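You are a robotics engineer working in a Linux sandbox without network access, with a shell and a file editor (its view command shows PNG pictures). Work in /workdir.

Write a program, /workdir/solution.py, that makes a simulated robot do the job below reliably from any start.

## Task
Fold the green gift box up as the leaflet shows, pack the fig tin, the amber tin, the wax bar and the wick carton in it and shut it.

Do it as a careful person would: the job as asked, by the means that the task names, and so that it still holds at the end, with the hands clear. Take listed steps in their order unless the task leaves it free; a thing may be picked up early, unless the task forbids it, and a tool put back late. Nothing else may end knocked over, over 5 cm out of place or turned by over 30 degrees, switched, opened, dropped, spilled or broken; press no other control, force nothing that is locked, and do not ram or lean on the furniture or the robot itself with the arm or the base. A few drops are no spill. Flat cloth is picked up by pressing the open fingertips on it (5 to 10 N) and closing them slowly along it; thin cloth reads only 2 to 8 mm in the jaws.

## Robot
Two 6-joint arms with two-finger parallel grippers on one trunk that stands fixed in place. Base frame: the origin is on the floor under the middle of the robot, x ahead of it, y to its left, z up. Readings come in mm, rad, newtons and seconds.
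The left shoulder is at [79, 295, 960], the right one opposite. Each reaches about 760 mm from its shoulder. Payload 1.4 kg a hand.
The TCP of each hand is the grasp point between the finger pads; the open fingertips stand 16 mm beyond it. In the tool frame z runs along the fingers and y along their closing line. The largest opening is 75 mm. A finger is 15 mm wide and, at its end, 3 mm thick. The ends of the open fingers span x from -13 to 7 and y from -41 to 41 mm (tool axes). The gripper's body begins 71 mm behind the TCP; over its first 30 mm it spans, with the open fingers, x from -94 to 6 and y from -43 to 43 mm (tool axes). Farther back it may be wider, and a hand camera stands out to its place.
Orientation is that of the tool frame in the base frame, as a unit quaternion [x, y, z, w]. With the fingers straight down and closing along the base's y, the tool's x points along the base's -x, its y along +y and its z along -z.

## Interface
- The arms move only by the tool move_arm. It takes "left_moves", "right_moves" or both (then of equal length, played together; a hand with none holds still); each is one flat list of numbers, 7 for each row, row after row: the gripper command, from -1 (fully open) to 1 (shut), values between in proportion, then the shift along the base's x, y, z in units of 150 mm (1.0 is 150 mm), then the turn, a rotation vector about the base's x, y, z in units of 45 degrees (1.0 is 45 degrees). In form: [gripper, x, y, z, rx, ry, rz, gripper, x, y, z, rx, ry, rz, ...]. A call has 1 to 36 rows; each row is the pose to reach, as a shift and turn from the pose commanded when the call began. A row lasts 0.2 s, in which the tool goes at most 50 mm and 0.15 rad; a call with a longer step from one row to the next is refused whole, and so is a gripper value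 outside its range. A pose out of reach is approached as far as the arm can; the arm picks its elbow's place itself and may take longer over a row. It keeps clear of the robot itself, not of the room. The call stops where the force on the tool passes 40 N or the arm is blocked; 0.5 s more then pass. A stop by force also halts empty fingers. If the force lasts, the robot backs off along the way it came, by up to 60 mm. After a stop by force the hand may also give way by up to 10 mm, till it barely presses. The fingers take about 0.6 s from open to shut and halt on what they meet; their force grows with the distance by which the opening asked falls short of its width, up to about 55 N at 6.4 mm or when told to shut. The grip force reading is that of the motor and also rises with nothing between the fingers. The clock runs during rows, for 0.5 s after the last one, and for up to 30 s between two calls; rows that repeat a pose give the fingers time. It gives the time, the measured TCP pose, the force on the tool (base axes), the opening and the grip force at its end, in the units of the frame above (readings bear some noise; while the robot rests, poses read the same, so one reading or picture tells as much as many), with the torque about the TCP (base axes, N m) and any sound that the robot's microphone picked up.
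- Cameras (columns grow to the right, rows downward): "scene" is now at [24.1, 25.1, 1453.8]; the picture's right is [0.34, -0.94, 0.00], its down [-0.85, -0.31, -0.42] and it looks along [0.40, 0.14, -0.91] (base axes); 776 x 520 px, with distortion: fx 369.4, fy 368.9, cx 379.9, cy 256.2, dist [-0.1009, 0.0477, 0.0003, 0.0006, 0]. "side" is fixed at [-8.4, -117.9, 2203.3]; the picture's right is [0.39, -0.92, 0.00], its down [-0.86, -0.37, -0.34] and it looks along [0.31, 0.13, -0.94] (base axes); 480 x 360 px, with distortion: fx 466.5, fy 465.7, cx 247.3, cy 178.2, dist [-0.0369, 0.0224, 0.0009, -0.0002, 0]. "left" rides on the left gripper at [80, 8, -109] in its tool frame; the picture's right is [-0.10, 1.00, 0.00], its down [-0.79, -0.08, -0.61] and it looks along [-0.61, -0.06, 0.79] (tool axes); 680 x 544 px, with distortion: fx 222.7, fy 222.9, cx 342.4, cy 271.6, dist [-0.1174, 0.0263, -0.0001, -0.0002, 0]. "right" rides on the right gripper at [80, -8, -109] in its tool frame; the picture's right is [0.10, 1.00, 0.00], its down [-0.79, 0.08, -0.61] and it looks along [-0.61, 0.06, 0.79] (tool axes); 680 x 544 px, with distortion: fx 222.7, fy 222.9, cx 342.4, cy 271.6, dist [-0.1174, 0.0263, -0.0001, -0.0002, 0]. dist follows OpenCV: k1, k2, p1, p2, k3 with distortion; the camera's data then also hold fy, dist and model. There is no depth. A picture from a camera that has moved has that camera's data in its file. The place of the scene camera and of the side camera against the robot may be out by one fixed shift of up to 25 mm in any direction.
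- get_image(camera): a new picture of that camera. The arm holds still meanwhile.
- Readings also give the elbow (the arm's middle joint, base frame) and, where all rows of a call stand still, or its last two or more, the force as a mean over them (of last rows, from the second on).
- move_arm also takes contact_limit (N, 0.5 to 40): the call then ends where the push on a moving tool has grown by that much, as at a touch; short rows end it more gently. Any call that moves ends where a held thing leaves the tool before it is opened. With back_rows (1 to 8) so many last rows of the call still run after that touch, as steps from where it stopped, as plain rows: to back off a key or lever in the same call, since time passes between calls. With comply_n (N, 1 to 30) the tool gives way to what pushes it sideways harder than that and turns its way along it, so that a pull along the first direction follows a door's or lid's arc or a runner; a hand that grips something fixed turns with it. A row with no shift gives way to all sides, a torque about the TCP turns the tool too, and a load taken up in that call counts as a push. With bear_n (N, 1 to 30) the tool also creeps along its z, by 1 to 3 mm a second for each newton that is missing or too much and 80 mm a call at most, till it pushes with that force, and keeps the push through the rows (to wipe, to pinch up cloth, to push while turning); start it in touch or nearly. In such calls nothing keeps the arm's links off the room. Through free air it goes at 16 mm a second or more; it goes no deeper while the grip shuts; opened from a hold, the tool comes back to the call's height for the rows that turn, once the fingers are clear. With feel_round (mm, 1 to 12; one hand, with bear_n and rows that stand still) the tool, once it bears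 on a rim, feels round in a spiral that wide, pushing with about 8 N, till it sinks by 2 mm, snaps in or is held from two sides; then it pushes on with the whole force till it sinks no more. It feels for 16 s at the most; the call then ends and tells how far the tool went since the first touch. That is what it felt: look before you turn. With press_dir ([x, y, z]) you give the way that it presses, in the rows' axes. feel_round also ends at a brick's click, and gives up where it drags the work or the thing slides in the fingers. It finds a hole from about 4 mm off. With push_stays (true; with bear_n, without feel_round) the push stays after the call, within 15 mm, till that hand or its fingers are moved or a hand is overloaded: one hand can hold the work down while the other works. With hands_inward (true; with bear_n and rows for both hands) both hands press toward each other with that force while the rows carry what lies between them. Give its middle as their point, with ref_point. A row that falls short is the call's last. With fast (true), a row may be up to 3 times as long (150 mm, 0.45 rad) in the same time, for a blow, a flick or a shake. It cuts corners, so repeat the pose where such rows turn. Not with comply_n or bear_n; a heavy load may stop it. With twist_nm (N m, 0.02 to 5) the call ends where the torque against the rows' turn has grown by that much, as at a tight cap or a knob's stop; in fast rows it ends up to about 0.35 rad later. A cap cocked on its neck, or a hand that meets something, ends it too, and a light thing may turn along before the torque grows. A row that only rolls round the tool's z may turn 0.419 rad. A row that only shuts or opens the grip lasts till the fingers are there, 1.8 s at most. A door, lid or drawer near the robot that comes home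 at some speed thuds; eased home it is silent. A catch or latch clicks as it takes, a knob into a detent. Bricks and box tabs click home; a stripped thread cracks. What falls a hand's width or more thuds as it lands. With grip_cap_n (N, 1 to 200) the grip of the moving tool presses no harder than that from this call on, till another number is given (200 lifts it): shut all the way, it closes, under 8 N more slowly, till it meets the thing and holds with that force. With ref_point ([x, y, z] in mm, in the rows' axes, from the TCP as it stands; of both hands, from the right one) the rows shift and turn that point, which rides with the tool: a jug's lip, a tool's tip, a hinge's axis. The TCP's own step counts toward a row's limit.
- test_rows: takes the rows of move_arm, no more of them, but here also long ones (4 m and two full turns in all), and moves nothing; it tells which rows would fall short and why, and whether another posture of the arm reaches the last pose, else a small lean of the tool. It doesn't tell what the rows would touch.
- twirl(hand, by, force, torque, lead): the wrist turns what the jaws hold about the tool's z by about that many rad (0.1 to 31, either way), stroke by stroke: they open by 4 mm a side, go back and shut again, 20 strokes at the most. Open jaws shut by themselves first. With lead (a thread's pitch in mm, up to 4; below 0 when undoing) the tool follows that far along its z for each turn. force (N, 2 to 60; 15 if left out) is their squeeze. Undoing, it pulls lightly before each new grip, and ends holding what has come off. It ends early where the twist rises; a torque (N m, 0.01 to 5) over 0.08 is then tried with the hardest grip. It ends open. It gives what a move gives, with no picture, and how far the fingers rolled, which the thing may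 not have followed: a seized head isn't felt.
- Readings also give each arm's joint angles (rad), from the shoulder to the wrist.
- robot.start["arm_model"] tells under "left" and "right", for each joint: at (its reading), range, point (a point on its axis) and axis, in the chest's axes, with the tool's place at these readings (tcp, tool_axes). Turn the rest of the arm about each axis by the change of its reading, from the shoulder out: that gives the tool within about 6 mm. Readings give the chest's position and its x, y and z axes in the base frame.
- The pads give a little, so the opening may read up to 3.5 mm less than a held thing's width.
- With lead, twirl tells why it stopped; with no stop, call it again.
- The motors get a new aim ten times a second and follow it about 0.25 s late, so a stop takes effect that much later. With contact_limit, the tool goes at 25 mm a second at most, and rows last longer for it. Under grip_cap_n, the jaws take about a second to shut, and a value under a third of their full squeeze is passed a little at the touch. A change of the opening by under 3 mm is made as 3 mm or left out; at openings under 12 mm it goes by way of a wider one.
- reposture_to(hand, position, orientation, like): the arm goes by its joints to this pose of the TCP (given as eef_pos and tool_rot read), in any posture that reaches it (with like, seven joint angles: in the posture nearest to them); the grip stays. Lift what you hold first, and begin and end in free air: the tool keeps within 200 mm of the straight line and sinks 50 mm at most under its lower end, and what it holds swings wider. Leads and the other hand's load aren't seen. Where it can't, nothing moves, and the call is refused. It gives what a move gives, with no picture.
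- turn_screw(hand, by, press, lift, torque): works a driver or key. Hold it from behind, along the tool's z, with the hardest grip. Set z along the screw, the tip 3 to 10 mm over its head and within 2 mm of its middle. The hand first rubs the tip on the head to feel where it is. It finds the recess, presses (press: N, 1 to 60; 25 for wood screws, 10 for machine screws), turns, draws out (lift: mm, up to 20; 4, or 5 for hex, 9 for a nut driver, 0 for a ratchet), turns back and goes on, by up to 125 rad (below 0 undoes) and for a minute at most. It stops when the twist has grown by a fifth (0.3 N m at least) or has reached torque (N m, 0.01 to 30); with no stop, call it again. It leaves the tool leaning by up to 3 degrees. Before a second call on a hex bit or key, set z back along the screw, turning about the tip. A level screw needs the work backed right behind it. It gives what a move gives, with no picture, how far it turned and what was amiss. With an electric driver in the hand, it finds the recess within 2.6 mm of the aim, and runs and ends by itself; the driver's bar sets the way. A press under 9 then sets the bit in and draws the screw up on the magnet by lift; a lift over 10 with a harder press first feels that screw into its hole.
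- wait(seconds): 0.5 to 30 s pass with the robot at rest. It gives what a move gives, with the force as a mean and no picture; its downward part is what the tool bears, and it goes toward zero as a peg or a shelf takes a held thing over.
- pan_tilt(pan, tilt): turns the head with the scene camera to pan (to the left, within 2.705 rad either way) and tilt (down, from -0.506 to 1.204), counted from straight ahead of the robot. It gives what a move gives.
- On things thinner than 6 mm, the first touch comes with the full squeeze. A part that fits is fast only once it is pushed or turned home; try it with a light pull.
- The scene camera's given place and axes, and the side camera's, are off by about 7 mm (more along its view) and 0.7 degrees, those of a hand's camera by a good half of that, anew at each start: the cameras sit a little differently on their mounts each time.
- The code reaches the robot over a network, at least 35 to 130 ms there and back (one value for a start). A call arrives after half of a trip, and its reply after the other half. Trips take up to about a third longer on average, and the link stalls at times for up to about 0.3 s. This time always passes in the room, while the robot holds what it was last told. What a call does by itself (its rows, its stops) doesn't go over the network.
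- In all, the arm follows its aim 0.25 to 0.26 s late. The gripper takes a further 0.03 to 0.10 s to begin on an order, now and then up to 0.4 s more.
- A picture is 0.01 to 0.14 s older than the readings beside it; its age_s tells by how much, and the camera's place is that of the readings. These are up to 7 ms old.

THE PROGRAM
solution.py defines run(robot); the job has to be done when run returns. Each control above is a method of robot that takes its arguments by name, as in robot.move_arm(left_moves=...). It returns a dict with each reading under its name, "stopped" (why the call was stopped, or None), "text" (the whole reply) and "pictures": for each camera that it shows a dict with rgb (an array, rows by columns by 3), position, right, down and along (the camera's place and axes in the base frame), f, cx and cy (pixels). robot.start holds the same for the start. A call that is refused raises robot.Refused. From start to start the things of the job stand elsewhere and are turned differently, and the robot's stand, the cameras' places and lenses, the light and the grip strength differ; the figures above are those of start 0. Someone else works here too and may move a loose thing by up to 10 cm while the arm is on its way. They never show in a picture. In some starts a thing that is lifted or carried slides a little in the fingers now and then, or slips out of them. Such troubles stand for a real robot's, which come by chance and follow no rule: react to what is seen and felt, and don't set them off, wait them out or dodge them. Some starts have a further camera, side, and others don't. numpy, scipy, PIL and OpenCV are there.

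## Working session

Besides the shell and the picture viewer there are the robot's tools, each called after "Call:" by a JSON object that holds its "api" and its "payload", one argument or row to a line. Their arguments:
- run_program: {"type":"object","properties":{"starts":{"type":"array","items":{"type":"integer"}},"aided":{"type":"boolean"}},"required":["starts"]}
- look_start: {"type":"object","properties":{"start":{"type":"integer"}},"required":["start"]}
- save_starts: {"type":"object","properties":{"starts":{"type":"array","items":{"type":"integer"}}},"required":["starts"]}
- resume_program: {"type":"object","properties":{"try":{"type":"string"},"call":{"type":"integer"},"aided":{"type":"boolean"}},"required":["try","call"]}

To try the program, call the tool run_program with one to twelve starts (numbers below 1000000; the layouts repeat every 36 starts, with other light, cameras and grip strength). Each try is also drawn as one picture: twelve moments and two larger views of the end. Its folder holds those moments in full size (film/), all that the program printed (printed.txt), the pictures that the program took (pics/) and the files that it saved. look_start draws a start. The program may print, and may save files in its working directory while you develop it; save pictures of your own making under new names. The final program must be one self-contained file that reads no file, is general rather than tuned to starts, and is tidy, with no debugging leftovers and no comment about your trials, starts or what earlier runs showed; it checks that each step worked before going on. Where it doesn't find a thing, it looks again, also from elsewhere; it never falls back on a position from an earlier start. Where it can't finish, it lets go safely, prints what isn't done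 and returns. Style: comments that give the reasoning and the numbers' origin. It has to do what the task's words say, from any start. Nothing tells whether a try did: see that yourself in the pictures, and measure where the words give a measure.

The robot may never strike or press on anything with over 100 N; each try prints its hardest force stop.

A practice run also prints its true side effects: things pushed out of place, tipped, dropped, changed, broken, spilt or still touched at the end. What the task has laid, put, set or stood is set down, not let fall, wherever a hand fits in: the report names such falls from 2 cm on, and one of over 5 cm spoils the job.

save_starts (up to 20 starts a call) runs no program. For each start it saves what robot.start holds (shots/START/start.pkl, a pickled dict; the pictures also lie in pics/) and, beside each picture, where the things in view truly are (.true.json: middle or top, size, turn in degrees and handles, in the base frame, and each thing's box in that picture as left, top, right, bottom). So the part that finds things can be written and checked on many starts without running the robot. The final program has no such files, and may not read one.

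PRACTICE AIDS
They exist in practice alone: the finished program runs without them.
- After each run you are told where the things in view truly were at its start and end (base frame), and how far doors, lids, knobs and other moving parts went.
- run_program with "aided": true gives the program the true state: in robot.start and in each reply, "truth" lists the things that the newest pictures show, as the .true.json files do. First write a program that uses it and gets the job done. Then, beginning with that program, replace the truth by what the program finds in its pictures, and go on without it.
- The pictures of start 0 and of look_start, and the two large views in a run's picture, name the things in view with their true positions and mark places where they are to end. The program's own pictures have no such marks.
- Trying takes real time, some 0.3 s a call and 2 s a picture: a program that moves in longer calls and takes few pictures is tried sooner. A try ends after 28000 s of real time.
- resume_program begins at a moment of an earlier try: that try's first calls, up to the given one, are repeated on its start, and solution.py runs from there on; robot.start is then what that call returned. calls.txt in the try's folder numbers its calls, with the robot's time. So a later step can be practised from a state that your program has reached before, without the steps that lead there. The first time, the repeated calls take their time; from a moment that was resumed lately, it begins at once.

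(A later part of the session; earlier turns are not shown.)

Call:
{"api": "run_program", "payload": {
  "starts": [6,10,11,12,13,14,15,16,17,18],
  "aided": true
}}

```text
start 6: the program ran to its end; ended at 856 s after 439 calls; force stops 0; side effects: none; picture: runs/112_start6/film.png
truly, at the start (base frame, mm): green gift box middle [452.0, 56.0, 741.0], turned -96.0 degrees; fig tin middle [293.0, -136.0, 749.0], turned -91.0 degrees; green gift box inside top [453.0, 56.0, 742.0], turned -96.0 degrees; amber tin middle [443.0, -251.0, 749.0], turned -137.0 degrees; wax bar middle [427.0, 352.0, 749.0], turned -59.0 degrees; wick carton middle [290.0, 281.0, 749.0], turned 99.0 degrees; green gift box left front ear middle [372.0, 175.0, 741.0], turned to -0.0 degrees (shut 90.0, open 0.0); green gift box right front ear middle [349.0, -44.0, 741.0], turned to -0.0 degrees (shut 90.0, open 0.0); green gift box left side middle [463.0, 166.0, 741.0], turned to -0.0 degrees (shut 90.0, open 0.0); green gift box right side middle [440.0, -54.0, 741.0], turned to -0.0 degrees (shut 90.0, open 0.0); green gift box front wall middle [362.0, 65.0, 741.0], turned to -0.0 degrees (shut 90.0, open 0.0); green gift box wall top middle [335.0, 68.0, 741.0], turned to -0.0 degrees (shut 90.0, open 0.0); green gift box inner wall middle [309.0, 71.0, 741.0], turned to -0.0 degrees (shut 90.0, open 0.0); green gift box left back ear middle [552.0, 156.0, 741.0], turned to 0.0 degrees (shut 90.0, open 0.0); green gift box right back ear middle [529.0, -63.0, 741.0], turned to 0.0 degrees (shut 90.0, open 0.0); green gift box back wall middle [541.0, 47.0, 741.0], turned to -0.0 degrees (shut 90.0, open 0.0)
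truly, at the end (base frame, mm): green gift box middle [320.0, 46.0, 741.0], turned -178.0 degrees; fig tin middle [278.0, 71.0, 752.0], turned 154.0 degrees; green gift box inside top [320.0, 45.0, 742.0], turned -178.0 degrees; amber tin middle [280.0, 12.0, 752.0], turned -132.0 degrees; wax bar middle [367.0, 47.0, 751.0], turned -87.0 degrees; wick carton middle [326.0, 45.0, 751.0], turned 93.0 degrees; green gift box wall top middle [318.0, 109.0, 790.0], turned to 89.4 degrees (shut 90.0, open 0.0); green gift box front wall middle [318.0, 112.0, 766.0], turned to 89.4 degrees (shut 90.0, open 0.0); green gift box left front ear middle [375.0, 111.0, 766.0], turned to 89.6 degrees (shut 90.0, open 0.0); green gift box inner wall middle [318.0, 106.0, 766.0], turned to 89.8 degrees (shut 90.0, open 0.0); green gift box lid flap middle [318.0, 102.0, 765.0], turned to 85.1 degrees (shut 90.0, open 0.0); green gift box right front ear middle [261.0, 107.0, 765.0], turned to 89.6 degrees (shut 90.0, open 0.0); green gift box lid middle [321.0, 40.0, 787.0], turned to 94.7 degrees (shut 90.0, open 0.0); green gift box left side middle [407.0, 49.0, 766.0], turned to 89.6 degrees (shut 90.0, open 0.0); green gift box left lid wing middle [401.0, 45.0, 769.0], turned to 94.4 degrees (shut 90.0, open 0.0); green gift box back wall middle [323.0, -21.0, 766.0], turned to 87.6 degrees (shut 90.0, open 0.0)
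truly, parts that move: green gift box left front ear turns from 90 (shut) to 0 (open) degrees: -0 at the start, -36.1 to 168.9 on the way, 89.6 at the end; green gift box right front ear turns from 90 (shut) to 0 (open) degrees: -0 at the start, -57.4 to 172 on the way, 89.6 at the end; green gift box left side turns from 90 (shut) to 0 (open) degrees: -0 at the start, -0 to 150.5 on the way, 89.6 at the end; green gift box right side turns from 90 (shut) to 0 (open) degrees: -0 at the start, -0 to 156.3 on the way, 90.7 at the end; green gift box front wall turns from 90 (shut) to 0 (open) degrees: -0 at the start, -0 to 90.6 on the way, 89.4 at the end; green gift box wall top turns from 90 (shut) to 0 (open) degrees: -0 at the start, -0 to 98.8 on the way, 89.4 at the end; green gift box inner wall turns from 90 (shut) to 0 (open) degrees: -0 at the start, -0 to 101.9 on the way, 89.8 at the end; green gift box left back ear turns from 90 (shut) to 0 (open) degrees: 0 at the start, -36.1 to 169.9 on the way, 89.4 at the end
put the fig tin aside: the fig tin is not where it was
fold the left wing: the box is not as expected
fold the left wing: the box is not as expected
crease the right wing: the right arm falls short
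crease the right wing: the right arm falls short

start 10: the program ran to its end; ended at 782 s after 406 calls; force stops 0; side effects: none; picture: runs/112_start10/film.png
truly, at the start (base frame, mm): green gift box middle [457.0, 58.0, 741.0], turned -80.0 degrees; fig tin middle [488.0, -224.0, 749.0], turned 65.0 degrees; green gift box inside top [459.0, 58.0, 742.0], turned -80.0 degrees; amber tin middle [647.0, -113.0, 749.0], turned 134.0 degrees; wax bar middle [417.0, 336.0, 749.0], turned -176.0 degrees; wick carton middle [320.0, 345.0, 749.0], turned -124.0 degrees; green gift box left front ear middle [347.0, 149.0, 741.0], turned to -0.0 degrees (shut 90.0, open 0.0); green gift box inner wall middle [316.0, 31.0, 741.0], turned to -0.0 degrees (shut 90.0, open 0.0); green gift box wall top middle [342.0, 36.0, 741.0], turned to -0.0 degrees (shut 90.0, open 0.0); green gift box left side middle [437.0, 166.0, 741.0], turned to -0.0 degrees (shut 90.0, open 0.0); green gift box front wall middle [369.0, 41.0, 741.0], turned to -0.0 degrees (shut 90.0, open 0.0); green gift box left back ear middle [525.0, 182.0, 741.0], turned to 0.0 degrees (shut 90.0, open 0.0); green gift box right front ear middle [387.0, -68.0, 741.0], turned to -0.0 degrees (shut 90.0, open 0.0); green gift box back wall middle [546.0, 74.0, 741.0], turned to -0.0 degrees (shut 90.0, open 0.0); kettle switch middle [558.0, -687.0, 838.0], turned to 0.0 degrees (shut 0.0, open 14.0); green gift box right side middle [477.0, -51.0, 741.0], turned to -0.0 degrees (shut 90.0, open 0.0)
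truly, at the end (base frame, mm): green gift box middle [332.0, 69.0, 741.0], turned -173.0 degrees; fig tin middle [287.0, 87.0, 752.0], turned 88.0 degrees; green gift box inside top [332.0, 68.0, 742.0], turned -173.0 degrees; amber tin middle [293.0, 31.0, 752.0], turned -110.0 degrees; wax bar middle [382.0, 76.0, 751.0], turned 96.0 degrees; wick carton middle [337.0, 69.0, 751.0], turned 97.0 degrees; green gift box wall top middle [324.0, 132.0, 790.0], turned to 87.0 degrees (shut 90.0, open 0.0); green gift box left front ear middle [381.0, 139.0, 766.0], turned to 89.6 degrees (shut 90.0, open 0.0); green gift box front wall middle [324.0, 135.0, 766.0], turned to 89.4 degrees (shut 90.0, open 0.0); green gift box inner wall middle [324.0, 129.0, 766.0], turned to 92.1 degrees (shut 90.0, open 0.0); green gift box lid flap middle [325.0, 125.0, 765.0], turned to 85.6 degrees (shut 90.0, open 0.0); green gift box right front ear middle [267.0, 125.0, 766.0], turned to 89.6 degrees (shut 90.0, open 0.0); green gift box lid middle [332.0, 63.0, 788.0], turned to 94.2 degrees (shut 90.0, open 0.0); green gift box left lid wing middle [412.0, 76.0, 769.0], turned to 96.1 degrees (shut 90.0, open 0.0); green gift box left side middle [417.0, 80.0, 766.0], turned to 89.6 degrees (shut 90.0, open 0.0); green gift box right lid wing middle [254.0, 56.0, 770.0], turned to 101.6 degrees (shut 90.0, open 0.0)
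truly, parts that move: green gift box left front ear turns from 90 (shut) to 0 (open) degrees: -0 at the start, -57.7 to 171.4 on the way, 89.6 at the end; green gift box inner wall turns from 90 (shut) to 0 (open) degrees: -0 at the start, -0.1 to 108 on the way, 92.1 at the end; green gift box wall top turns from 90 (shut) to 0 (open) degrees: -0 at the start, -0.1 to 101.3 on the way, 87 at the end; green gift box left side turns from 90 (shut) to 0 (open) degrees: -0 at the start, -0 to 156.3 on the way, 89.6 at the end; green gift box front wall turns from 90 (shut) to 0 (open) degrees: -0 at the start, -0 to 90.6 on the way, 89.4 at the end; green gift box left back ear turns from 90 (shut) to 0 (open) degrees: 0 at the start, -57.6 to 169.7 on the way, 90.9 at the end; green gift box right front ear turns from 90 (shut) to 0 (open) degrees: -0 at the start, -77.7 to 172 on the way, 89.6 at the end; green gift box back wall turns from 90 (shut) to 0 (open) degrees: -0 at the start, -0.1 to 90.6 on the way, 87.7 at the end

start 11: the program ran to its end; ended at 838 s after 415 calls; force stops 0; side effects: none; picture: runs/112_start11/film.png
truly, at the start (base frame, mm): green gift box middle [379.0, 68.0, 741.0], turned -102.0 degrees; fig tin middle [268.0, -127.0, 749.0], turned 0.0 degrees; green gift box inside top [380.0, 67.0, 742.0], turned -102.0 degrees; amber tin middle [564.0, -144.0, 749.0], turned 18.0 degrees; wax bar middle [339.0, 470.0, 749.0], turned 93.0 degrees; wick carton middle [288.0, 317.0, 749.0], turned 162.0 degrees; green gift box left front ear middle [313.0, 195.0, 741.0], turned to -0.0 degrees (shut 90.0, open 0.0); green gift box right front ear middle [265.0, -20.0, 741.0], turned to -0.0 degrees (shut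 90.0, open 0.0); green gift box left side middle [403.0, 176.0, 741.0], turned to -0.0 degrees (shut 90.0, open 0.0); green gift box right side middle [355.0, -41.0, 741.0], turned to -0.0 degrees (shut 90.0, open 0.0); green gift box front wall middle [291.0, 87.0, 741.0], turned to -0.0 degrees (shut 90.0, open 0.0); green gift box wall top middle [265.0, 93.0, 741.0], turned to -0.0 degrees (shut 90.0, open 0.0); green gift box inner wall middle [239.0, 99.0, 741.0], turned to -0.0 degrees (shut 90.0, open 0.0); green gift box left back ear middle [490.0, 156.0, 741.0], turned to 0.0 degrees (shut 90.0, open 0.0); green gift box right back ear middle [442.0, -60.0, 741.0], turned to 0.0 degrees (shut 90.0, open 0.0); green gift box back wall middle [467.0, 48.0, 741.0], turned to -0.0 degrees (shut 90.0, open 0.0)
truly, at the end (base frame, mm): green gift box middle [331.0, 76.0, 741.0], turned -170.0 degrees; fig tin middle [252.0, -233.0, 749.0], turned -175.0 degrees; green gift box inside top [331.0, 74.0, 742.0], turned -170.0 degrees; amber tin middle [612.0, -223.0, 749.0], turned 3.0 degrees; wax bar middle [339.0, 470.0, 749.0], turned 93.0 degrees; wick carton middle [276.0, 337.0, 749.0], turned -105.0 degrees; green gift box wall top middle [320.0, 138.0, 790.0], turned to 89.2 degrees (shut 90.0, open 0.0); green gift box left front ear middle [377.0, 147.0, 766.0], turned to 89.6 degrees (shut 90.0, open 0.0); green gift box front wall middle [320.0, 141.0, 766.0], turned to 89.4 degrees (shut 90.0, open 0.0); green gift box inner wall middle [321.0, 135.0, 766.0], turned to 89.9 degrees (shut 90.0, open 0.0); green gift box left side middle [416.0, 90.0, 766.0], turned to 89.2 degrees (shut 90.0, open 0.0); green gift box left back ear middle [400.0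, 24.0, 766.0], turned to 90.8 degrees (shut 90.0, open 0.0); green gift box right side middle [246.0, 62.0, 766.0], turned to 91.5 degrees (shut 90.0, open 0.0); green gift box right back ear middle [283.0, 5.0, 765.0], turned to 92.1 degrees (shut 90.0, open 0.0); green gift box back wall middle [346.0, -12.0, 750.0], turned to 20.0 degrees (shut 90.0, open 0.0); green gift box lid flap middle [369.0, -153.0, 819.0], turned to 55.1 degrees (shut 90.0, open 0.0)
truly, parts that move: green gift box left front ear turns from 90 (shut) to 0 (open) degrees: -0 at the start, -67 to 171.3 on the way, 89.6 at the end; green gift box right front ear turns from 90 (shut) to 0 (open) degrees: -0 at the start, -71.7 to 172 on the way, 89.6 at the end; green gift box left side turns from 90 (shut) to 0 (open) degrees: -0 at the start, -0 to 159.1 on the way, 89.2 at the end; green gift box right side turns from 90 (shut) to 0 (open) degrees: -0 at the start, -0 to 159.8 on the way, 91.5 at the end; green gift box front wall turns from 90 (shut) to 0 (open) degrees: -0 at the start, -0 to 90.6 on the way, 89.4 at the end; green gift box wall top turns from 90 (shut) to 0 (open) degrees: -0 at the start, -0 to 99.2 on the way, 89.2 at the end; green gift box inner wall turns from 90 (shut) to 0 (open) degrees: -0 at the start, -0 to 100.5 on the way, 89.9 at the end; green gift box left back ear turns from 90 (shut) to 0 (open) degrees: 0 at the start, -66.9 to 170.2 on the way, 90.8 at the end
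pack the fig tin: the right arm falls short
pack the fig tin: the right arm falls short
pack the fig tin: the right arm falls short
pack the fig tin: the right arm falls short
pack the fig tin: the right arm falls short
pack the fig tin: the right arm falls short
pack the fig tin: the right arm falls short

start 12: the program ran to its end; ended at 635 s after 321 calls; force stops 3, the hardest at 57 N; side effects: none; picture: runs/112_start12/film.png
truly, at the start (base frame, mm): green gift box middle [306.0, 8.0, 741.0], turned -80.0 degrees; fig tin middle [417.0, -335.0, 749.0], turned 17.0 degrees; green gift box inside top [307.0, 8.0, 742.0], turned -80.0 degrees; amber tin middle [316.0, -292.0, 749.0], turned 132.0 degrees; wax bar middle [323.0, 257.0, 749.0], turned 58.0 degrees; wick carton middle [495.0, 284.0, 749.0], turned 50.0 degrees; green gift box left side middle [286.0, 117.0, 741.0], turned to 0.0 degrees (shut 90.0, open 0.0); green gift box left back ear middle [374.0, 132.0, 741.0], turned to 0.0 degrees (shut 90.0, open 0.0); green gift box back wall middle [394.0, 24.0, 741.0], turned to -0.0 degrees (shut 90.0, open 0.0); green gift box left front ear middle [196.0, 100.0, 741.0], turned to -0.0 degrees (shut 90.0, open 0.0); green gift box front wall middle [217.0, -8.0, 741.0], turned to -0.0 degrees (shut 90.0, open 0.0); green gift box right front ear middle [235.0, -117.0, 741.0], turned to -0.0 degrees (shut 90.0, open 0.0); green gift box left lid wing middle [464.0, 138.0, 741.0], turned to 0.0 degrees (shut 90.0, open 0.0); green gift box right side middle [325.0, -101.0, 741.0], turned to -0.0 degrees (shut 90.0, open 0.0); green gift box wall top middle [190.0, -13.0, 741.0], turned to -0.0 degrees (shut 90.0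, open 0.0); green gift box lid middle [478.0, 39.0, 741.0], turned to -0.0 degrees (shut 90.0, open 0.0)
truly, at the end (base frame, mm): green gift box middle [379.0, 16.0, 741.0], turned -176.0 degrees; fig tin middle [548.0, -332.0, 749.0], turned -88.0 degrees; green gift box inside top [379.0, 14.0, 743.0], turned -176.0 degrees; amber tin middle [316.0, -292.0, 749.0], turned 132.0 degrees; wax bar middle [264.0, 305.0, 749.0], turned 77.0 degrees; wick carton middle [497.0, 287.0, 749.0], turned -44.0 degrees; green gift box lid flap middle [396.0, -240.0, 741.0], turned to 0.1 degrees (shut 90.0, open 0.0); green gift box lid middle [391.0, -159.0, 741.0], turned to 0.0 degrees (shut 90.0, open 0.0); green gift box right lid wing middle [291.0, -169.0, 741.0], turned to 0.5 degrees (shut 90.0, open 0.0); green gift box wall top middle [374.0, 79.0, 790.0], turned to 79.0 degrees (shut 90.0, open 0.0); green gift box front wall middle [374.0, 81.0, 766.0], turned to 89.5 degrees (shut 90.0, open 0.0); green gift box left lid wing middle [491.0, -156.0, 742.0], turned to 1.3 degrees (shut 90.0, open 0.0); green gift box inner wall middle [375.0, 75.0, 767.0], turned to 100.0 degrees (shut 90.0, open 0.0); green gift box back wall middle [385.0, -74.0, 741.0], turned to -0.0 degrees (shut 90.0, open 0.0); green gift box right back ear middle [324.0, -56.0, 765.0], turned to 79.4 degrees (shut 90.0, open 0.0); green gift box left front ear middle [431.0, 82.0, 765.0], turned to 89.6 degrees (shut 90.0, open 0.0)
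truly, parts that move: green gift box left side turns from 90 (shut) to 0 (open) degrees: 0 at the start, 0 to 160.6 on the way, 90.3 at the end; green gift box left back ear turns from 90 (shut) to 0 (open) degrees: 0 at the start, -74.4 to 172 on the way, 91.6 at the end; green gift box back wall turns from 90 (shut) to 0 (open) degrees: -0 at the start, -0.6 to 2.4 on the way, -0 at the end; green gift box left front ear turns from 90 (shut) to 0 (open) degrees: -0 at the start, -74.5 to 172 on the way, 89.6 at the end; green gift box front wall turns from 90 (shut) to 0 (open) degrees: -0 at the start, -0 to 90.7 on the way, 89.5 at the end; green gift box right front ear turns from 90 (shut) to 0 (open) degrees: -0 at the start, -71.6 to 172 on the way, 89.6 at the end; green gift box left lid wing turns from 90 (shut) to 0 (open) degrees: 0 at the start, 0 to 1.3 on the way, 1.3 at the end; green gift box right side turns from 90 (shut) to 0 (open) degrees: -0 at the start, -0 to 159.9 on the way, 91.4 at the end
fold the right back ear: the right arm falls short
put the wax bar aside: stopped in row 5 (left hand): the force on the tool passed its limit at 52 N (the readings are from after the stop); the commanded pose is now the measured one
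fold and lock the front wall: stopped in row 3 (left hand): the force on the tool passed its limit at 40 N (the readings are from after the stop); the commanded pose is now the measured one
fold and lock the front wall: the left arm falls short
fold and lock the front wall: the left arm falls short
fold and lock the front wall: the left arm falls short
fold and lock the front wall: the left arm falls short
fold and lock the front wall: the left arm falls short

start 13: the program ran to its end; ended at 579 s after 298 calls; force stops 0; side effects: gift front is still touched; gift inner is still touched; picture: runs/112_start13/film.png
truly, at the start (base frame, mm): green gift box middle [398.0, -27.0, 741.0], turned -88.0 degrees; fig tin middle [269.0, -210.0, 749.0], turned -6.0 degrees; green gift box inside top [400.0, -27.0, 742.0], turned -88.0 degrees; amber tin middle [400.0, -235.0, 749.0], turned 120.0 degrees; wax bar middle [327.0, 194.0, 749.0], turned -88.0 degrees; wick carton middle [246.0, 240.0, 749.0], turned -96.0 degrees; green gift box right side middle [403.0, -138.0, 741.0], turned to -0.0 degrees (shut 90.0, open 0.0); green gift box right front ear middle [311.0, -141.0, 741.0], turned to -0.0 degrees (shut 90.0, open 0.0); green gift box left side middle [394.0, 83.0, 741.0], turned to -0.0 degrees (shut 90.0, open 0.0); green gift box left front ear middle [302.0, 80.0, 741.0], turned to -0.0 degrees (shut 90.0, open 0.0); green gift box right back ear middle [492.0, -134.0, 741.0], turned to 0.0 degrees (shut 90.0, open 0.0); green gift box front wall middle [308.0, -31.0, 741.0], turned to -0.0 degrees (shut 90.0, open 0.0); green gift box left back ear middle [483.0, 87.0, 741.0], turned to 0.0 degrees (shut 90.0, open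 0.0); green gift box wall top middle [281.0, -32.0, 741.0], turned to -0.0 degrees (shut 90.0, open 0.0); green gift box inner wall middle [254.0, -33.0, 741.0], turned to -0.0 degrees (shut 90.0, open 0.0); green gift box back wall middle [488.0, -24.0, 741.0], turned to -0.0 degrees (shut 90.0, open 0.0)
truly, at the end (base frame, mm): green gift box middle [401.0, 19.0, 741.0], turned -177.0 degrees; fig tin middle [550.0, -300.0, 749.0], turned 170.0 degrees; green gift box inside top [401.0, 18.0, 742.0], turned -177.0 degrees; amber tin middle [292.0, -300.0, 749.0], turned 6.0 degrees; wax bar middle [317.0, 341.0, 749.0], turned 45.0 degrees; wick carton middle [246.0, 240.0, 749.0], turned -96.0 degrees; green gift box inner wall middle [397.0, 79.0, 766.0], turned to 96.8 degrees (shut 90.0, open 0.0); green gift box front wall middle [397.0, 85.0, 766.0], turned to 90.1 degrees (shut 90.0, open 0.0); green gift box wall top middle [397.0, 82.0, 790.0], turned to 83.8 degrees (shut 90.0, open 0.0); green gift box right front ear middle [340.0, 79.0, 766.0], turned to 89.7 degrees (shut 90.0, open 0.0); green gift box left front ear middle [455.0, 85.0, 766.0], turned to 89.7 degrees (shut 90.0, open 0.0); green gift box right side middle [314.0, 15.0, 766.0], turned to 89.0 degrees (shut 90.0, open 0.0); green gift box left side middle [487.0, 24.0, 766.0], turned to 89.0 degrees (shut 90.0, open 0.0); green gift box left back ear middle [464.0, -39.0, 766.0], turned to 91.5 degrees (shut 90.0, open 0.0); green gift box right back ear middle [343.0, -54.0, 766.0], turned to 74.4 degrees (shut 90.0, open 0.0); green gift box back wall middle [405.0, -70.0, 741.0], turned to -0.0 degrees (shut 90.0, open 0.0)
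truly, parts that move: green gift box right side turns from 90 (shut) to 0 (open) degrees: -0 at the start, -0 to 160.6 on the way, 89 at the end; green gift box right front ear turns from 90 (shut) to 0 (open) degrees: -0 at the start, -74.2 to 172 on the way, 89.7 at the end; green gift box left side turns from 90 (shut) to 0 (open) degrees: -0 at the start, -0 to 159.9 on the way, 89 at the end; green gift box left front ear turns from 90 (shut) to 0 (open) degrees: -0 at the start, -70.5 to 172 on the way, 89.7 at the end; green gift box right back ear turns from 90 (shut) to 0 (open) degrees: 0 at the start, -74.2 to 172 on the way, 74.4 at the end; green gift box front wall turns from 90 (shut) to 0 (open) degrees: -0 at the start, -0 to 90.6 on the way, 90.1 at the end; green gift box left back ear turns from 90 (shut) to 0 (open) degrees: 0 at the start, -70.5 to 172 on the way, 91.5 at the end; green gift box wall top turns from 90 (shut) to 0 (open) degrees: -0 at the start, -0 to 99.1 on the way, 83.8 at the end
put the amber tin aside: the amber tin is not where it was
fold and lock the front wall: the left arm falls short
fold and lock the front wall: the box is not as expected
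fold and lock the front wall: the left arm falls short

start 14: the program ran to its end; ended at 838 s after 429 calls; force stops 0; side effects: none; picture: runs/112_start14/film.png
truly, at the start (base frame, mm): green gift box middle [351.0, -99.0, 741.0], turned -70.0 degrees; fig tin middle [404.0, -367.0, 749.0], turned -159.0 degrees; green gift box inside top [352.0, -99.0, 742.0], turned -70.0 degrees; amber tin middle [526.0, -246.0, 749.0], turned 140.0 degrees; wax bar middle [364.0, 99.0, 749.0], turned -137.0 degrees; wick carton middle [289.0, 230.0, 749.0], turned 80.0 degrees; green gift box right front ear middle [303.0, -234.0, 741.0], turned to -0.0 degrees (shut 90.0, open 0.0); green gift box right side middle [389.0, -203.0, 741.0], turned to -0.0 degrees (shut 90.0, open 0.0); green gift box front wall middle [266.0, -130.0, 741.0], turned to -0.0 degrees (shut 90.0, open 0.0); green gift box wall top middle [241.0, -140.0, 741.0], turned to -0.0 degrees (shut 90.0, open 0.0); green gift box inner wall middle [216.0, -149.0, 741.0], turned to -0.0 degrees (shut 90.0, open 0.0); green gift box left side middle [312.0, 5.0, 741.0], turned to -0.0 degrees (shut 90.0, open 0.0); green gift box right back ear middle [473.0, -171.0, 741.0], turned to 0.0 degrees (shut 90.0, open 0.0); green gift box left front ear middle [226.0, -27.0, 741.0], turned to -0.0 degrees (shut 90.0, open 0.0); green gift box back wall middle [435.0, -68.0, 741.0], turned to -0.0 degrees (shut 90.0, open 0.0); green gift box left back ear middle [396.0, 35.0, 741.0], turned to 0.0 degrees (shut 90.0, open 0.0)
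truly, at the end (base frame, mm): green gift box middle [352.0, 24.0, 741.0], turned -178.0 degrees; fig tin middle [311.0, 52.0, 752.0], turned 135.0 degrees; green gift box inside top [352.0, 22.0, 742.0], turned -178.0 degrees; amber tin middle [314.0, -9.0, 752.0], turned 156.0 degrees; wax bar middle [400.0, 27.0, 751.0], turned 92.0 degrees; wick carton middle [357.0, 22.0, 751.0], turned -87.0 degrees; green gift box wall top middle [350.0, 87.0, 790.0], turned to 89.4 degrees (shut 90.0, open 0.0); green gift box front wall middle [350.0, 90.0, 766.0], turned to 89.4 degrees (shut 90.0, open 0.0); green gift box inner wall middle [350.0, 83.0, 766.0], turned to 89.7 degrees (shut 90.0, open 0.0); green gift box lid flap middle [350.0, 79.0, 765.0], turned to 85.2 degrees (shut 90.0, open 0.0); green gift box left front ear middle [407.0, 89.0, 765.0], turned to 89.6 degrees (shut 90.0, open 0.0); green gift box right front ear middle [293.0, 84.0, 765.0], turned to 89.6 degrees (shut 90.0, open 0.0); green gift box back wall middle [355.0, -43.0, 766.0], turned to 87.6 degrees (shut 90.0, open 0.0); green gift box right back ear middle [296.0, -41.0, 765.0], turned to 89.6 degrees (shut 90.0, open 0.0); green gift box left back ear middle [414.0, -37.0, 765.0], turned to 89.5 degrees (shut 90.0, open 0.0); green gift box lid middle [353.0, 18.0, 787.0], turned to 94.5 degrees (shut 90.0, open 0.0)
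truly, parts that move: green gift box right front ear turns from 90 (shut) to 0 (open) degrees: -0 at the start, -34.3 to 164.3 on the way, 89.6 at the end; green gift box right side turns from 90 (shut) to 0 (open) degrees: -0 at the start, -0 to 149.9 on the way, 90.8 at the end; green gift box front wall turns from 90 (shut) to 0 (open) degrees: -0 at the start, -0 to 90.5 on the way, 89.4 at the end; green gift box wall top turns from 90 (shut) to 0 (open) degrees: -0 at the start, -0 to 99.4 on the way, 89.4 at the end; green gift box inner wall turns from 90 (shut) to 0 (open) degrees: -0 at the start, -0 to 100.4 on the way, 89.7 at the end; green gift box left side turns from 90 (shut) to 0 (open) degrees: -0 at the start, -0 to 160.8 on the way, 90.1 at the end; green gift box right back ear turns from 90 (shut) to 0 (open) degrees: 0 at the start, -34.3 to 172 on the way, 89.6 at the end; green gift box left front ear turns from 90 (shut) to 0 (open) degrees: -0 at the start, -75.2 to 172 on the way, 89.6 at the end
pack the fig tin: stopped in row 15 (right hand): the held thing left the tool; the commanded pose is now the measured one

start 15: the program ran to its end; ended at 563 s after 302 calls; force stops 1, the hardest at 40 N; side effects: gift front is still touched; gift inner is still touched; picture: runs/112_start15/film.png
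truly, at the start (base frame, mm): green gift box middle [342.0, 50.0, 741.0], turned -88.0 degrees; fig tin middle [387.0, -170.0, 749.0], turned 158.0 degrees; green gift box inside top [343.0, 50.0, 742.0], turned -88.0 degrees; amber tin middle [469.0, -124.0, 749.0], turned -175.0 degrees; wax bar middle [257.0, 253.0, 749.0], turned -176.0 degrees; wick carton middle [392.0, 313.0, 749.0], turned 117.0 degrees; green gift box left front ear middle [247.0, 158.0, 741.0], turned to -0.0 degrees (shut 90.0, open 0.0); green gift box left side middle [338.0, 161.0, 741.0], turned to 0.0 degrees (shut 90.0, open 0.0); green gift box front wall middle [252.0, 47.0, 741.0], turned to -0.0 degrees (shut 90.0, open 0.0); green gift box left back ear middle [428.0, 163.0, 741.0], turned to 0.0 degrees (shut 90.0, open 0.0); green gift box wall top middle [225.0, 46.0, 741.0], turned to -0.0 degrees (shut 90.0, open 0.0); green gift box inner wall middle [198.0, 46.0, 741.0], turned to -0.0 degrees (shut 90.0, open 0.0); green gift box back wall middle [432.0, 53.0, 741.0], turned to -0.0 degrees (shut 90.0, open 0.0); green gift box left lid wing middle [517.0, 156.0, 741.0], turned to 0.0 degrees (shut 90.0, open 0.0); green gift box right front ear middle [254.0, -63.0, 741.0], turned to -0.0 degrees (shut 90.0, open 0.0); green gift box right side middle [346.0, -60.0, 741.0], turned to 0.0 degrees (shut 90.0, open 0.0)
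truly, at the end (base frame, mm): green gift box middle [397.0, 19.0, 741.0], turned -178.0 degrees; fig tin middle [276.0, -261.0, 749.0], turned 83.0 degrees; green gift box inside top [397.0, 17.0, 743.0], turned -178.0 degrees; amber tin middle [573.0, -282.0, 749.0], turned 110.0 degrees; wax bar middle [257.0, 253.0, 749.0], turned -176.0 degrees; wick carton middle [382.0, 334.0, 749.0], turned 165.0 degrees; green gift box inner wall middle [396.0, 79.0, 766.0], turned to 90.7 degrees (shut 90.0, open 0.0); green gift box front wall middle [395.0, 84.0, 766.0], turned to 90.0 degrees (shut 90.0, open 0.0); green gift box wall top middle [396.0, 81.0, 790.0], turned to 89.9 degrees (shut 90.0, open 0.0); green gift box left front ear middle [453.0, 83.0, 765.0], turned to 89.6 degrees (shut 90.0, open 0.0); green gift box right front ear middle [338.0, 80.0, 766.0], turned to 89.6 degrees (shut 90.0, open 0.0); green gift box left side middle [483.0, 21.0, 766.0], turned to 90.0 degrees (shut 90.0, open 0.0); green gift box right side middle [311.0, 16.0, 766.0], turned to 89.2 degrees (shut 90.0, open 0.0); green gift box left back ear middle [459.0, -42.0, 766.0], turned to 91.1 degrees (shut 90.0, open 0.0); green gift box right back ear middle [338.0, -53.0, 766.0], turned to 74.1 degrees (shut 90.0, open 0.0); green gift box back wall middle [400.0, -71.0, 741.0], turned to -0.7 degrees (shut 90.0, open 0.0)
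truly, parts that move: green gift box left front ear turns from 90 (shut) to 0 (open) degrees: -0 at the start, -73.2 to 172 on the way, 89.6 at the end; green gift box left side turns from 90 (shut) to 0 (open) degrees: 0 at the start, 0 to 160.2 on the way, 90 at the end; green gift box front wall turns from 90 (shut) to 0 (open) degrees: -0 at the start, -0 to 90.6 on the way, 90 at the end; green gift box left back ear turns from 90 (shut) to 0 (open) degrees: 0 at the start, -73.1 to 171 on the way, 91.1 at the end; green gift box wall top turns from 90 (shut) to 0 (open) degrees: -0 at the start, -0.1 to 100 on the way, 89.9 at the end; green gift box inner wall turns from 90 (shut) to 0 (open) degrees: -0 at the start, -0 to 110.8 on the way, 90.7 at the end; green gift box back wall turns from 90 (shut) to 0 (open) degrees: -0 at the start, -1.7 to 1.9 on the way, -0.7 at the end; green gift box left lid wing turns from 90 (shut) to 0 (open) degrees: 0 at the start, 0 to 1 on the way, 1 at the end
fold and lock the front wall: the left arm falls short

start 16: the program ran to its end; ended at 806 s after 432 calls; force stops 0; side effects: none; picture: runs/112_start16/film.png
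truly, at the start (base frame, mm): green gift box middle [298.0, 3.0, 741.0], turned -74.0 degrees; fig tin middle [248.0, -263.0, 749.0], turned -138.0 degrees; green gift box inside top [299.0, 4.0, 742.0], turned -74.0 degrees; amber tin middle [372.0, -179.0, 749.0], turned 29.0 degrees; wax bar middle [213.0, 371.0, 749.0], turned -175.0 degrees; wick carton middle [202.0, 237.0, 749.0], turned 28.0 degrees; green gift box left back ear middle [353.0, 134.0, 741.0], turned to 0.0 degrees (shut 90.0, open 0.0); green gift box left lid wing middle [441.0, 150.0, 741.0], turned to 0.0 degrees (shut 90.0, open 0.0); green gift box left side middle [267.0, 110.0, 741.0], turned to 0.0 degrees (shut 90.0, open 0.0); green gift box right side middle [328.0, -103.0, 741.0], turned to -0.0 degrees (shut 90.0, open 0.0); green gift box back wall middle [384.0, 28.0, 741.0], turned to -0.0 degrees (shut 90.0, open 0.0); green gift box right front ear middle [240.0, -128.0, 741.0], turned to -0.0 degrees (shut 90.0, open 0.0); green gift box lid middle [466.0, 52.0, 741.0], turned to -0.0 degrees (shut 90.0, open 0.0); green gift box right back ear middle [414.0, -78.0, 741.0], turned to 0.0 degrees (shut 90.0, open 0.0); green gift box left front ear middle [178.0, 84.0, 741.0], turned to -0.0 degrees (shut 90.0, open 0.0); green gift box front wall middle [211.0, -22.0, 741.0], turned to -0.0 degrees (shut 90.0, open 0.0)
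truly, at the end (base frame, mm): green gift box middle [327.0, 52.0, 741.0], turned -178.0 degrees; fig tin middle [288.0, 81.0, 752.0], turned 29.0 degrees; green gift box inside top [327.0, 51.0, 742.0], turned -178.0 degrees; amber tin middle [289.0, 26.0, 752.0], turned 13.0 degrees; wax bar middle [375.0, 46.0, 751.0], turned 91.0 degrees; wick carton middle [332.0, 50.0, 751.0], turned -88.0 degrees; green gift box wall top middle [325.0, 115.0, 790.0], turned to 88.2 degrees (shut 90.0, open 0.0); green gift box front wall middle [325.0, 118.0, 766.0], turned to 89.4 degrees (shut 90.0, open 0.0); green gift box left front ear middle [382.0, 117.0, 765.0], turned to 89.6 degrees (shut 90.0, open 0.0); green gift box inner wall middle [325.0, 112.0, 766.0], turned to 91.0 degrees (shut 90.0, open 0.0); green gift box lid flap middle [325.0, 108.0, 770.0], turned to 87.2 degrees (shut 90.0, open 0.0); green gift box right front ear middle [269.0, 113.0, 765.0], turned to 89.6 degrees (shut 90.0, open 0.0); green gift box lid middle [327.0, 46.0, 790.0], turned to 92.5 degrees (shut 90.0, open 0.0); green gift box left lid wing middle [407.0, 52.0, 772.0], turned to 96.2 degrees (shut 90.0, open 0.0); green gift box left side middle [413.0, 55.0, 766.0], turned to 90.3 degrees (shut 90.0, open 0.0); green gift box back wall middle [330.0, -15.0, 766.0], turned to 87.6 degrees (shut 90.0, open 0.0)
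truly, parts that move: green gift box left back ear turns from 90 (shut) to 0 (open) degrees: 0 at the start, -76.9 to 172 on the way, 90.6 at the end; green gift box left lid wing turns from 90 (shut) to 0 (open) degrees: 0 at the start, 0 to 172 on the way, 96.2 at the end; green gift box left side turns from 90 (shut) to 0 (open) degrees: 0 at the start, 0 to 161.3 on the way, 90.3 at the end; green gift box right side turns from 90 (shut) to 0 (open) degrees: -0 at the start, -0 to 152.8 on the way, 91.5 at the end; green gift box back wall turns from 90 (shut) to 0 (open) degrees: -0 at the start, -0.1 to 90.6 on the way, 87.6 at the end; green gift box right front ear turns from 90 (shut) to 0 (open) degrees: -0 at the start, -45.7 to 169.9 on the way, 89.6 at the end; green gift box lid turns from 90 (shut) to 0 (open) degrees: -0 at the start, -1.8 to 92.5 on the way, 92.5 at the end; green gift box right back ear turns from 90 (shut) to 0 (open) degrees: 0 at the start, -45.7 to 172 on the way, 91.4 at the end
pack the fig tin: the right arm falls short

start 17: the program ran to its end; ended at 38 s after 22 calls; force stops 0; side effects: none; picture: runs/112_start17/film.png
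truly, at the start (base frame, mm): green gift box middle [415.0, 56.0, 741.0], turned -112.0 degrees; fig tin middle [305.0, -122.0, 749.0], turned -154.0 degrees; green gift box inside top [416.0, 55.0, 742.0], turned -112.0 degrees; amber tin middle [384.0, -151.0, 749.0], turned 15.0 degrees; wax bar middle [336.0, 365.0, 749.0], turned 157.0 degrees; wick carton middle [479.0, 294.0, 749.0], turned -37.0 degrees; green gift box left front ear middle [372.0, 193.0, 741.0], turned to -0.0 degrees (shut 90.0, open 0.0); green gift box inner wall middle [282.0, 110.0, 741.0], turned to -0.0 degrees (shut 90.0, open 0.0); green gift box wall top middle [307.0, 100.0, 741.0], turned to -0.0 degrees (shut 90.0, open 0.0); green gift box front wall middle [332.0, 90.0, 741.0], turned to -0.0 degrees (shut 90.0, open 0.0); green gift box left side middle [457.0, 158.0, 741.0], turned to -0.0 degrees (shut 90.0, open 0.0); green gift box right front ear middle [288.0, -12.0, 741.0], turned to -0.0 degrees (shut 90.0, open 0.0); green gift box right side middle [373.0, -47.0, 741.0], turned to -0.0 degrees (shut 90.0, open 0.0); green gift box left back ear middle [540.0, 124.0, 741.0], turned to 0.0 degrees (shut 90.0, open 0.0); green gift box right back ear middle [456.0, -80.0, 741.0], turned to 0.0 degrees (shut 90.0, open 0.0); green gift box back wall middle [498.0, 21.0, 741.0], turned to -0.0 degrees (shut 90.0, open 0.0)
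truly, at the end (base frame, mm): green gift box middle [415.0, 56.0, 741.0], turned -112.0 degrees; fig tin middle [305.0, -122.0, 749.0], turned -154.0 degrees; green gift box inside top [416.0, 55.0, 742.0], turned -112.0 degrees; amber tin middle [384.0, -151.0, 749.0], turned 15.0 degrees; wax bar middle [336.0, 365.0, 749.0], turned 157.0 degrees; wick carton middle [479.0, 294.0, 749.0], turned -37.0 degrees; green gift box right side middle [373.0, -47.0, 741.0], turned to -0.0 degrees (shut 90.0, open 0.0); green gift box right back ear middle [456.0, -80.0, 741.0], turned to 0.0 degrees (shut 90.0, open 0.0); green gift box right front ear middle [288.0, -12.0, 741.0], turned to -0.0 degrees (shut 90.0, open 0.0); green gift box back wall middle [498.0, 21.0, 741.0], turned to -0.0 degrees (shut 90.0, open 0.0); green gift box left front ear middle [372.0, 193.0, 741.0], turned to -0.0 degrees (shut 90.0, open 0.0); green gift box front wall middle [332.0, 90.0, 741.0], turned to -0.0 degrees (shut 90.0, open 0.0); green gift box wall top middle [307.0, 100.0, 741.0], turned to -0.0 degrees (shut 90.0, open 0.0); green gift box right lid wing middle [542.0, -105.0, 741.0], turned to 0.0 degrees (shut 90.0, open 0.0); green gift box inner wall middle [282.0, 110.0, 741.0], turned to -0.0 degrees (shut 90.0, open 0.0); green gift box left side middle [457.0, 158.0, 741.0], turned to -0.0 degrees (shut 90.0, open 0.0)
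truly, parts that move: green gift box left front ear turns from 90 (shut) to 0 (open) degrees: -0 at the start, -0 to -0 on the way, -0 at the end; green gift box inner wall turns from 90 (shut) to 0 (open) degrees: -0 at the start, -0 to -0 on the way, -0 at the end; green gift box wall top turns from 90 (shut) to 0 (open) degrees: -0 at the start, -0 to -0 on the way, -0 at the end; green gift box front wall turns from 90 (shut) to 0 (open) degrees: -0 at the start, -0 to -0 on the way, -0 at the end; green gift box left side turns from 90 (shut) to 0 (open) degrees: -0 at the start, -0 to -0 on the way, -0 at the end; green gift box right front ear turns from 90 (shut) to 0 (open) degrees: -0 at the start, -0 to -0 on the way, -0 at the end; green gift box right side turns from 90 (shut) to 0 (open) degrees: -0 at the start, -0 to -0 on the way, -0 at the end; green gift box left back ear turns from 90 (shut) to 0 (open) degrees: 0 at the start, 0 to 0 on the way, 0 at the end

start 18: the program ran to its end; ended at 759 s after 413 calls; force stops 0; side effects: none; picture: runs/112_start18/film.png
truly, at the start (base frame, mm): green gift box middle [386.0, 77.0, 741.0], turned -92.0 degrees; fig tin middle [326.0, -159.0, 749.0], turned 58.0 degrees; green gift box inside top [387.0, 77.0, 742.0], turned -92.0 degrees; amber tin middle [435.0, -139.0, 749.0], turned 95.0 degrees; wax bar middle [374.0, 298.0, 749.0], turned -134.0 degrees; wick carton middle [276.0, 238.0, 749.0], turned -136.0 degrees; green gift box left front ear middle [298.0, 191.0, 741.0], turned to -0.0 degrees (shut 90.0, open 0.0); green gift box left side middle [390.0, 187.0, 741.0], turned to 0.0 degrees (shut 90.0, open 0.0); green gift box front wall middle [296.0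, 80.0, 741.0], turned to -0.0 degrees (shut 90.0, open 0.0); green gift box wall top middle [269.0, 81.0, 741.0], turned to -0.0 degrees (shut 90.0, open 0.0); green gift box inner wall middle [242.0, 82.0, 741.0], turned to -0.0 degrees (shut 90.0, open 0.0); green gift box left back ear middle [479.0, 183.0, 741.0], turned to 0.0 degrees (shut 90.0, open 0.0); green gift box back wall middle [475.0, 73.0, 741.0], turned to -0.0 degrees (shut 90.0, open 0.0); green gift box left lid wing middle [568.0, 170.0, 741.0], turned to 0.0 degrees (shut 90.0, open 0.0); green gift box right front ear middle [289.0, -30.0, 741.0], turned to -0.0 degrees (shut 90.0, open 0.0); green gift box right side middle [381.0, -34.0, 741.0], turned to 0.0 degrees (shut 90.0, open 0.0)
truly, at the end (base frame, mm): green gift box middle [336.0, 47.0, 741.0], turned -178.0 degrees; fig tin middle [291.0, 75.0, 752.0], turned 33.0 degrees; green gift box inside top [336.0, 46.0, 742.0], turned -178.0 degrees; amber tin middle [296.0, 12.0, 752.0], turned 48.0 degrees; wax bar middle [384.0, 50.0, 751.0], turned 92.0 degrees; wick carton middle [341.0, 47.0, 751.0], turned -88.0 degrees; green gift box wall top middle [334.0, 110.0, 790.0], turned to 89.0 degrees (shut 90.0, open 0.0); green gift box front wall middle [334.0, 113.0, 766.0], turned to 89.4 degrees (shut 90.0, open 0.0); green gift box left front ear middle [391.0, 112.0, 766.0], turned to 89.6 degrees (shut 90.0, open 0.0); green gift box inner wall middle [334.0, 107.0, 766.0], turned to 90.2 degrees (shut 90.0, open 0.0); green gift box lid flap middle [334.0, 103.0, 765.0], turned to 85.1 degrees (shut 90.0, open 0.0); green gift box right front ear middle [277.0, 108.0, 765.0], turned to 89.6 degrees (shut 90.0, open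 0.0); green gift box lid middle [336.0, 41.0, 787.0], turned to 94.6 degrees (shut 90.0, open 0.0); green gift box left side middle [423.0, 50.0, 766.0], turned to 89.6 degrees (shut 90.0, open 0.0); green gift box left lid wing middle [417.0, 46.0, 769.0], turned to 94.6 degrees (shut 90.0, open 0.0); green gift box back wall middle [339.0, -19.0, 766.0], turned to 87.6 degrees (shut 90.0, open 0.0)
truly, parts that move: green gift box left front ear turns from 90 (shut) to 0 (open) degrees: -0 at the start, -69.5 to 172 on the way, 89.6 at the end; green gift box left side turns from 90 (shut) to 0 (open) degrees: 0 at the start, 0 to 159.8 on the way, 89.6 at the end; green gift box front wall turns from 90 (shut) to 0 (open) degrees: -0 at the start, -0.2 to 90.5 on the way, 89.4 at the end; green gift box wall top turns from 90 (shut) to 0 (open) degrees: -0 at the start, -0 to 100.1 on the way, 89 at the end; green gift box inner wall turns from 90 (shut) to 0 (open) degrees: -0 at the start, -0 to 107.7 on the way, 90.2 at the end; green gift box left back ear turns from 90 (shut) to 0 (open) degrees: 0 at the start, -69.4 to 171.4 on the way, 89.7 at the end; green gift box back wall turns from 90 (shut) to 0 (open) degrees: -0 at the start, -0.2 to 90.6 on the way, 87.6 at the end; green gift box left lid wing turns from 90 (shut) to 0 (open) degrees: 0 at the start, 0 to 172 on the way, 94.6 at the end
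```

```bash
cd /workdir; ./R 112
```

```text
== runs/112_start10 END OK
TRY crease the right wing 1 call 292; TRY crease the right wing 2 call 305; 
FINAL iw=92 wt=87 fw=89 bw=88 lw=96 l=94 f=86 rw=102 [-23 -42 11] [33 -43 11] [-1 50 10] [1 5 10] calls 406 1547s
== runs/112_start11 END Unfinished could not pack the fig tin
TRY pack the fig tin 1 call 316; BLOCKED the right arm falls short; TRY pack the fig tin 2 call 331; BLOCKED the right arm falls short; TRY pack the fig tin 3 call 346; BLOCKED the right arm falls short; TRY pack the fig tin 4 call 361; BLOCKED the right arm falls short; TRY pack the fig tin 5 call 376; BLOCKED the right arm falls short; TRY pack the fig tin 6 call 391; BLOCKED the right arm falls short; TRY pack the
FINAL fw=89 wt=89 iw=90 bw=20 rw=95 lw=96 l=-0 f=55 [291 -131 8] [343 225 8] [-387 76 8] [-267 -9 8] calls 415 1554s
== runs/112_start12 END Unfinished could not fold and lock the front wall
BLOCKED the right arm falls short; BLOCKED stopped in row 5 (left hand): the force on the tool passed its; TRY put the wax bar aside 1 call 144; BLOCKED stopped in row 3 (left hand): the force on the tool passed its; TRY fold and lock the front wall 1 call 183; BLOCKED the left arm falls short; TRY fold and lock the front wall 2 call 244; BLOCKED the left arm falls short; TRY fold and lock the front wall 3 call 263; 
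FINAL bw=-0 fw=90 lw=1 wt=79 l=0 iw=100 f=0 rw=0 [359 144 8] [303 -84 8] [-296 -95 8] [-262 137 8] calls 321 1255s
== runs/112_start13 END Unfinished could not fold the back wall
BLOCKED the amber tin is not where it was; BLOCKED the left arm falls short; TRY fold and lock the front wall 1 call 217; BLOCKED the box is not as expected; TRY fold and lock the front wall 2 call 230; BLOCKED the left arm falls short; TRY fold the back wall 1 call 263; TRY fold the back wall 2 call 275; TRY fold the back wall 3 call 287; 
FINAL fw=90 wt=84 iw=97 bw=-0 rw=0 lw=1 l=44 f=1 [326 132 8] [313 -126 8] [-326 -67 8] [-229 -143 8] calls 298 1199s
== runs/112_start14 END OK
BLOCKED stopped in row 15 (right hand): the held thing left the tool; ; TRY pack the fig tin 1 call 326; TRY pack the fig tin 2 call 339; 
FINAL fw=89 wt=89 iw=90 bw=88 lw=96 l=94 f=85 rw=94 [-29 -40 11] [32 -39 11] [-1 48 10] [2 5 10] calls 429 1636s
== runs/112_start15 END Unfinished could not fold the back wall
BLOCKED the left arm falls short; TRY fold and lock the front wall 1 call 205; TRY fold the back wall 1 call 269; TRY fold the back wall 2 call 279; TRY fold the back wall 3 call 289; 
FINAL fw=90 wt=90 iw=91 bw=-1 lw=1 l=43 f=1 rw=1 [276 -131 8] [307 165 8] [-239 -132 8] [-315 -4 8] calls 302 1236s
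== runs/112_start16 END OK
BLOCKED the right arm falls short; TRY pack the fig tin 1 call 305; TRY pack the fig tin 2 call 318; TRY pack the wax bar 1 call 356; TRY pack the wick carton 1 call 381; 
FINAL lw=96 bw=88 l=92 fw=89 wt=88 iw=91 rw=94 f=87 [-30 -38 11] [25 -39 11] [8 48 10] [2 5 10] calls 432 1561s
== runs/112_start17 END Blocked the box is not as expected
FINAL lfe=-0 iw=-0 wt=-0 fw=-0 ls=-0 rfe=-0 rs=-0 bw=-0 lw=0 l=-0 rw=0 [-35 -206 8] [49 -204 8] [-189 257 8] [-30 245 8] calls 22 56s
== runs/112_start18 END OK
TRY pack the wick carton 1 call 362; 
FINAL fw=89 wt=89 iw=90 bw=88 lw=95 l=95 rw=94 f=85 [-30 -44 11] [34 -41 11] [-1 48 10] [0 5 10] calls 413 1514s
== runs/112_start6 END OK
BLOCKED the fig tin is not where it was; TRY put the fig tin aside 1 call 52; BLOCKED the box is not as expected; TRY fold the left wing 1 call 251; BLOCKED the box is not as expected; TRY fold the left wing 2 call 262; BLOCKED the right arm falls short; TRY crease the right wing 1 call 324; BLOCKED the right arm falls short; TRY crease the right wing 2 call 329; 
FINAL fw=89 wt=89 iw=90 bw=88 lw=94 l=95 rw=94 f=85 [-26 -41 11] [33 -41 11] [1 47 10] [1 6 10] calls 439 1651s
```

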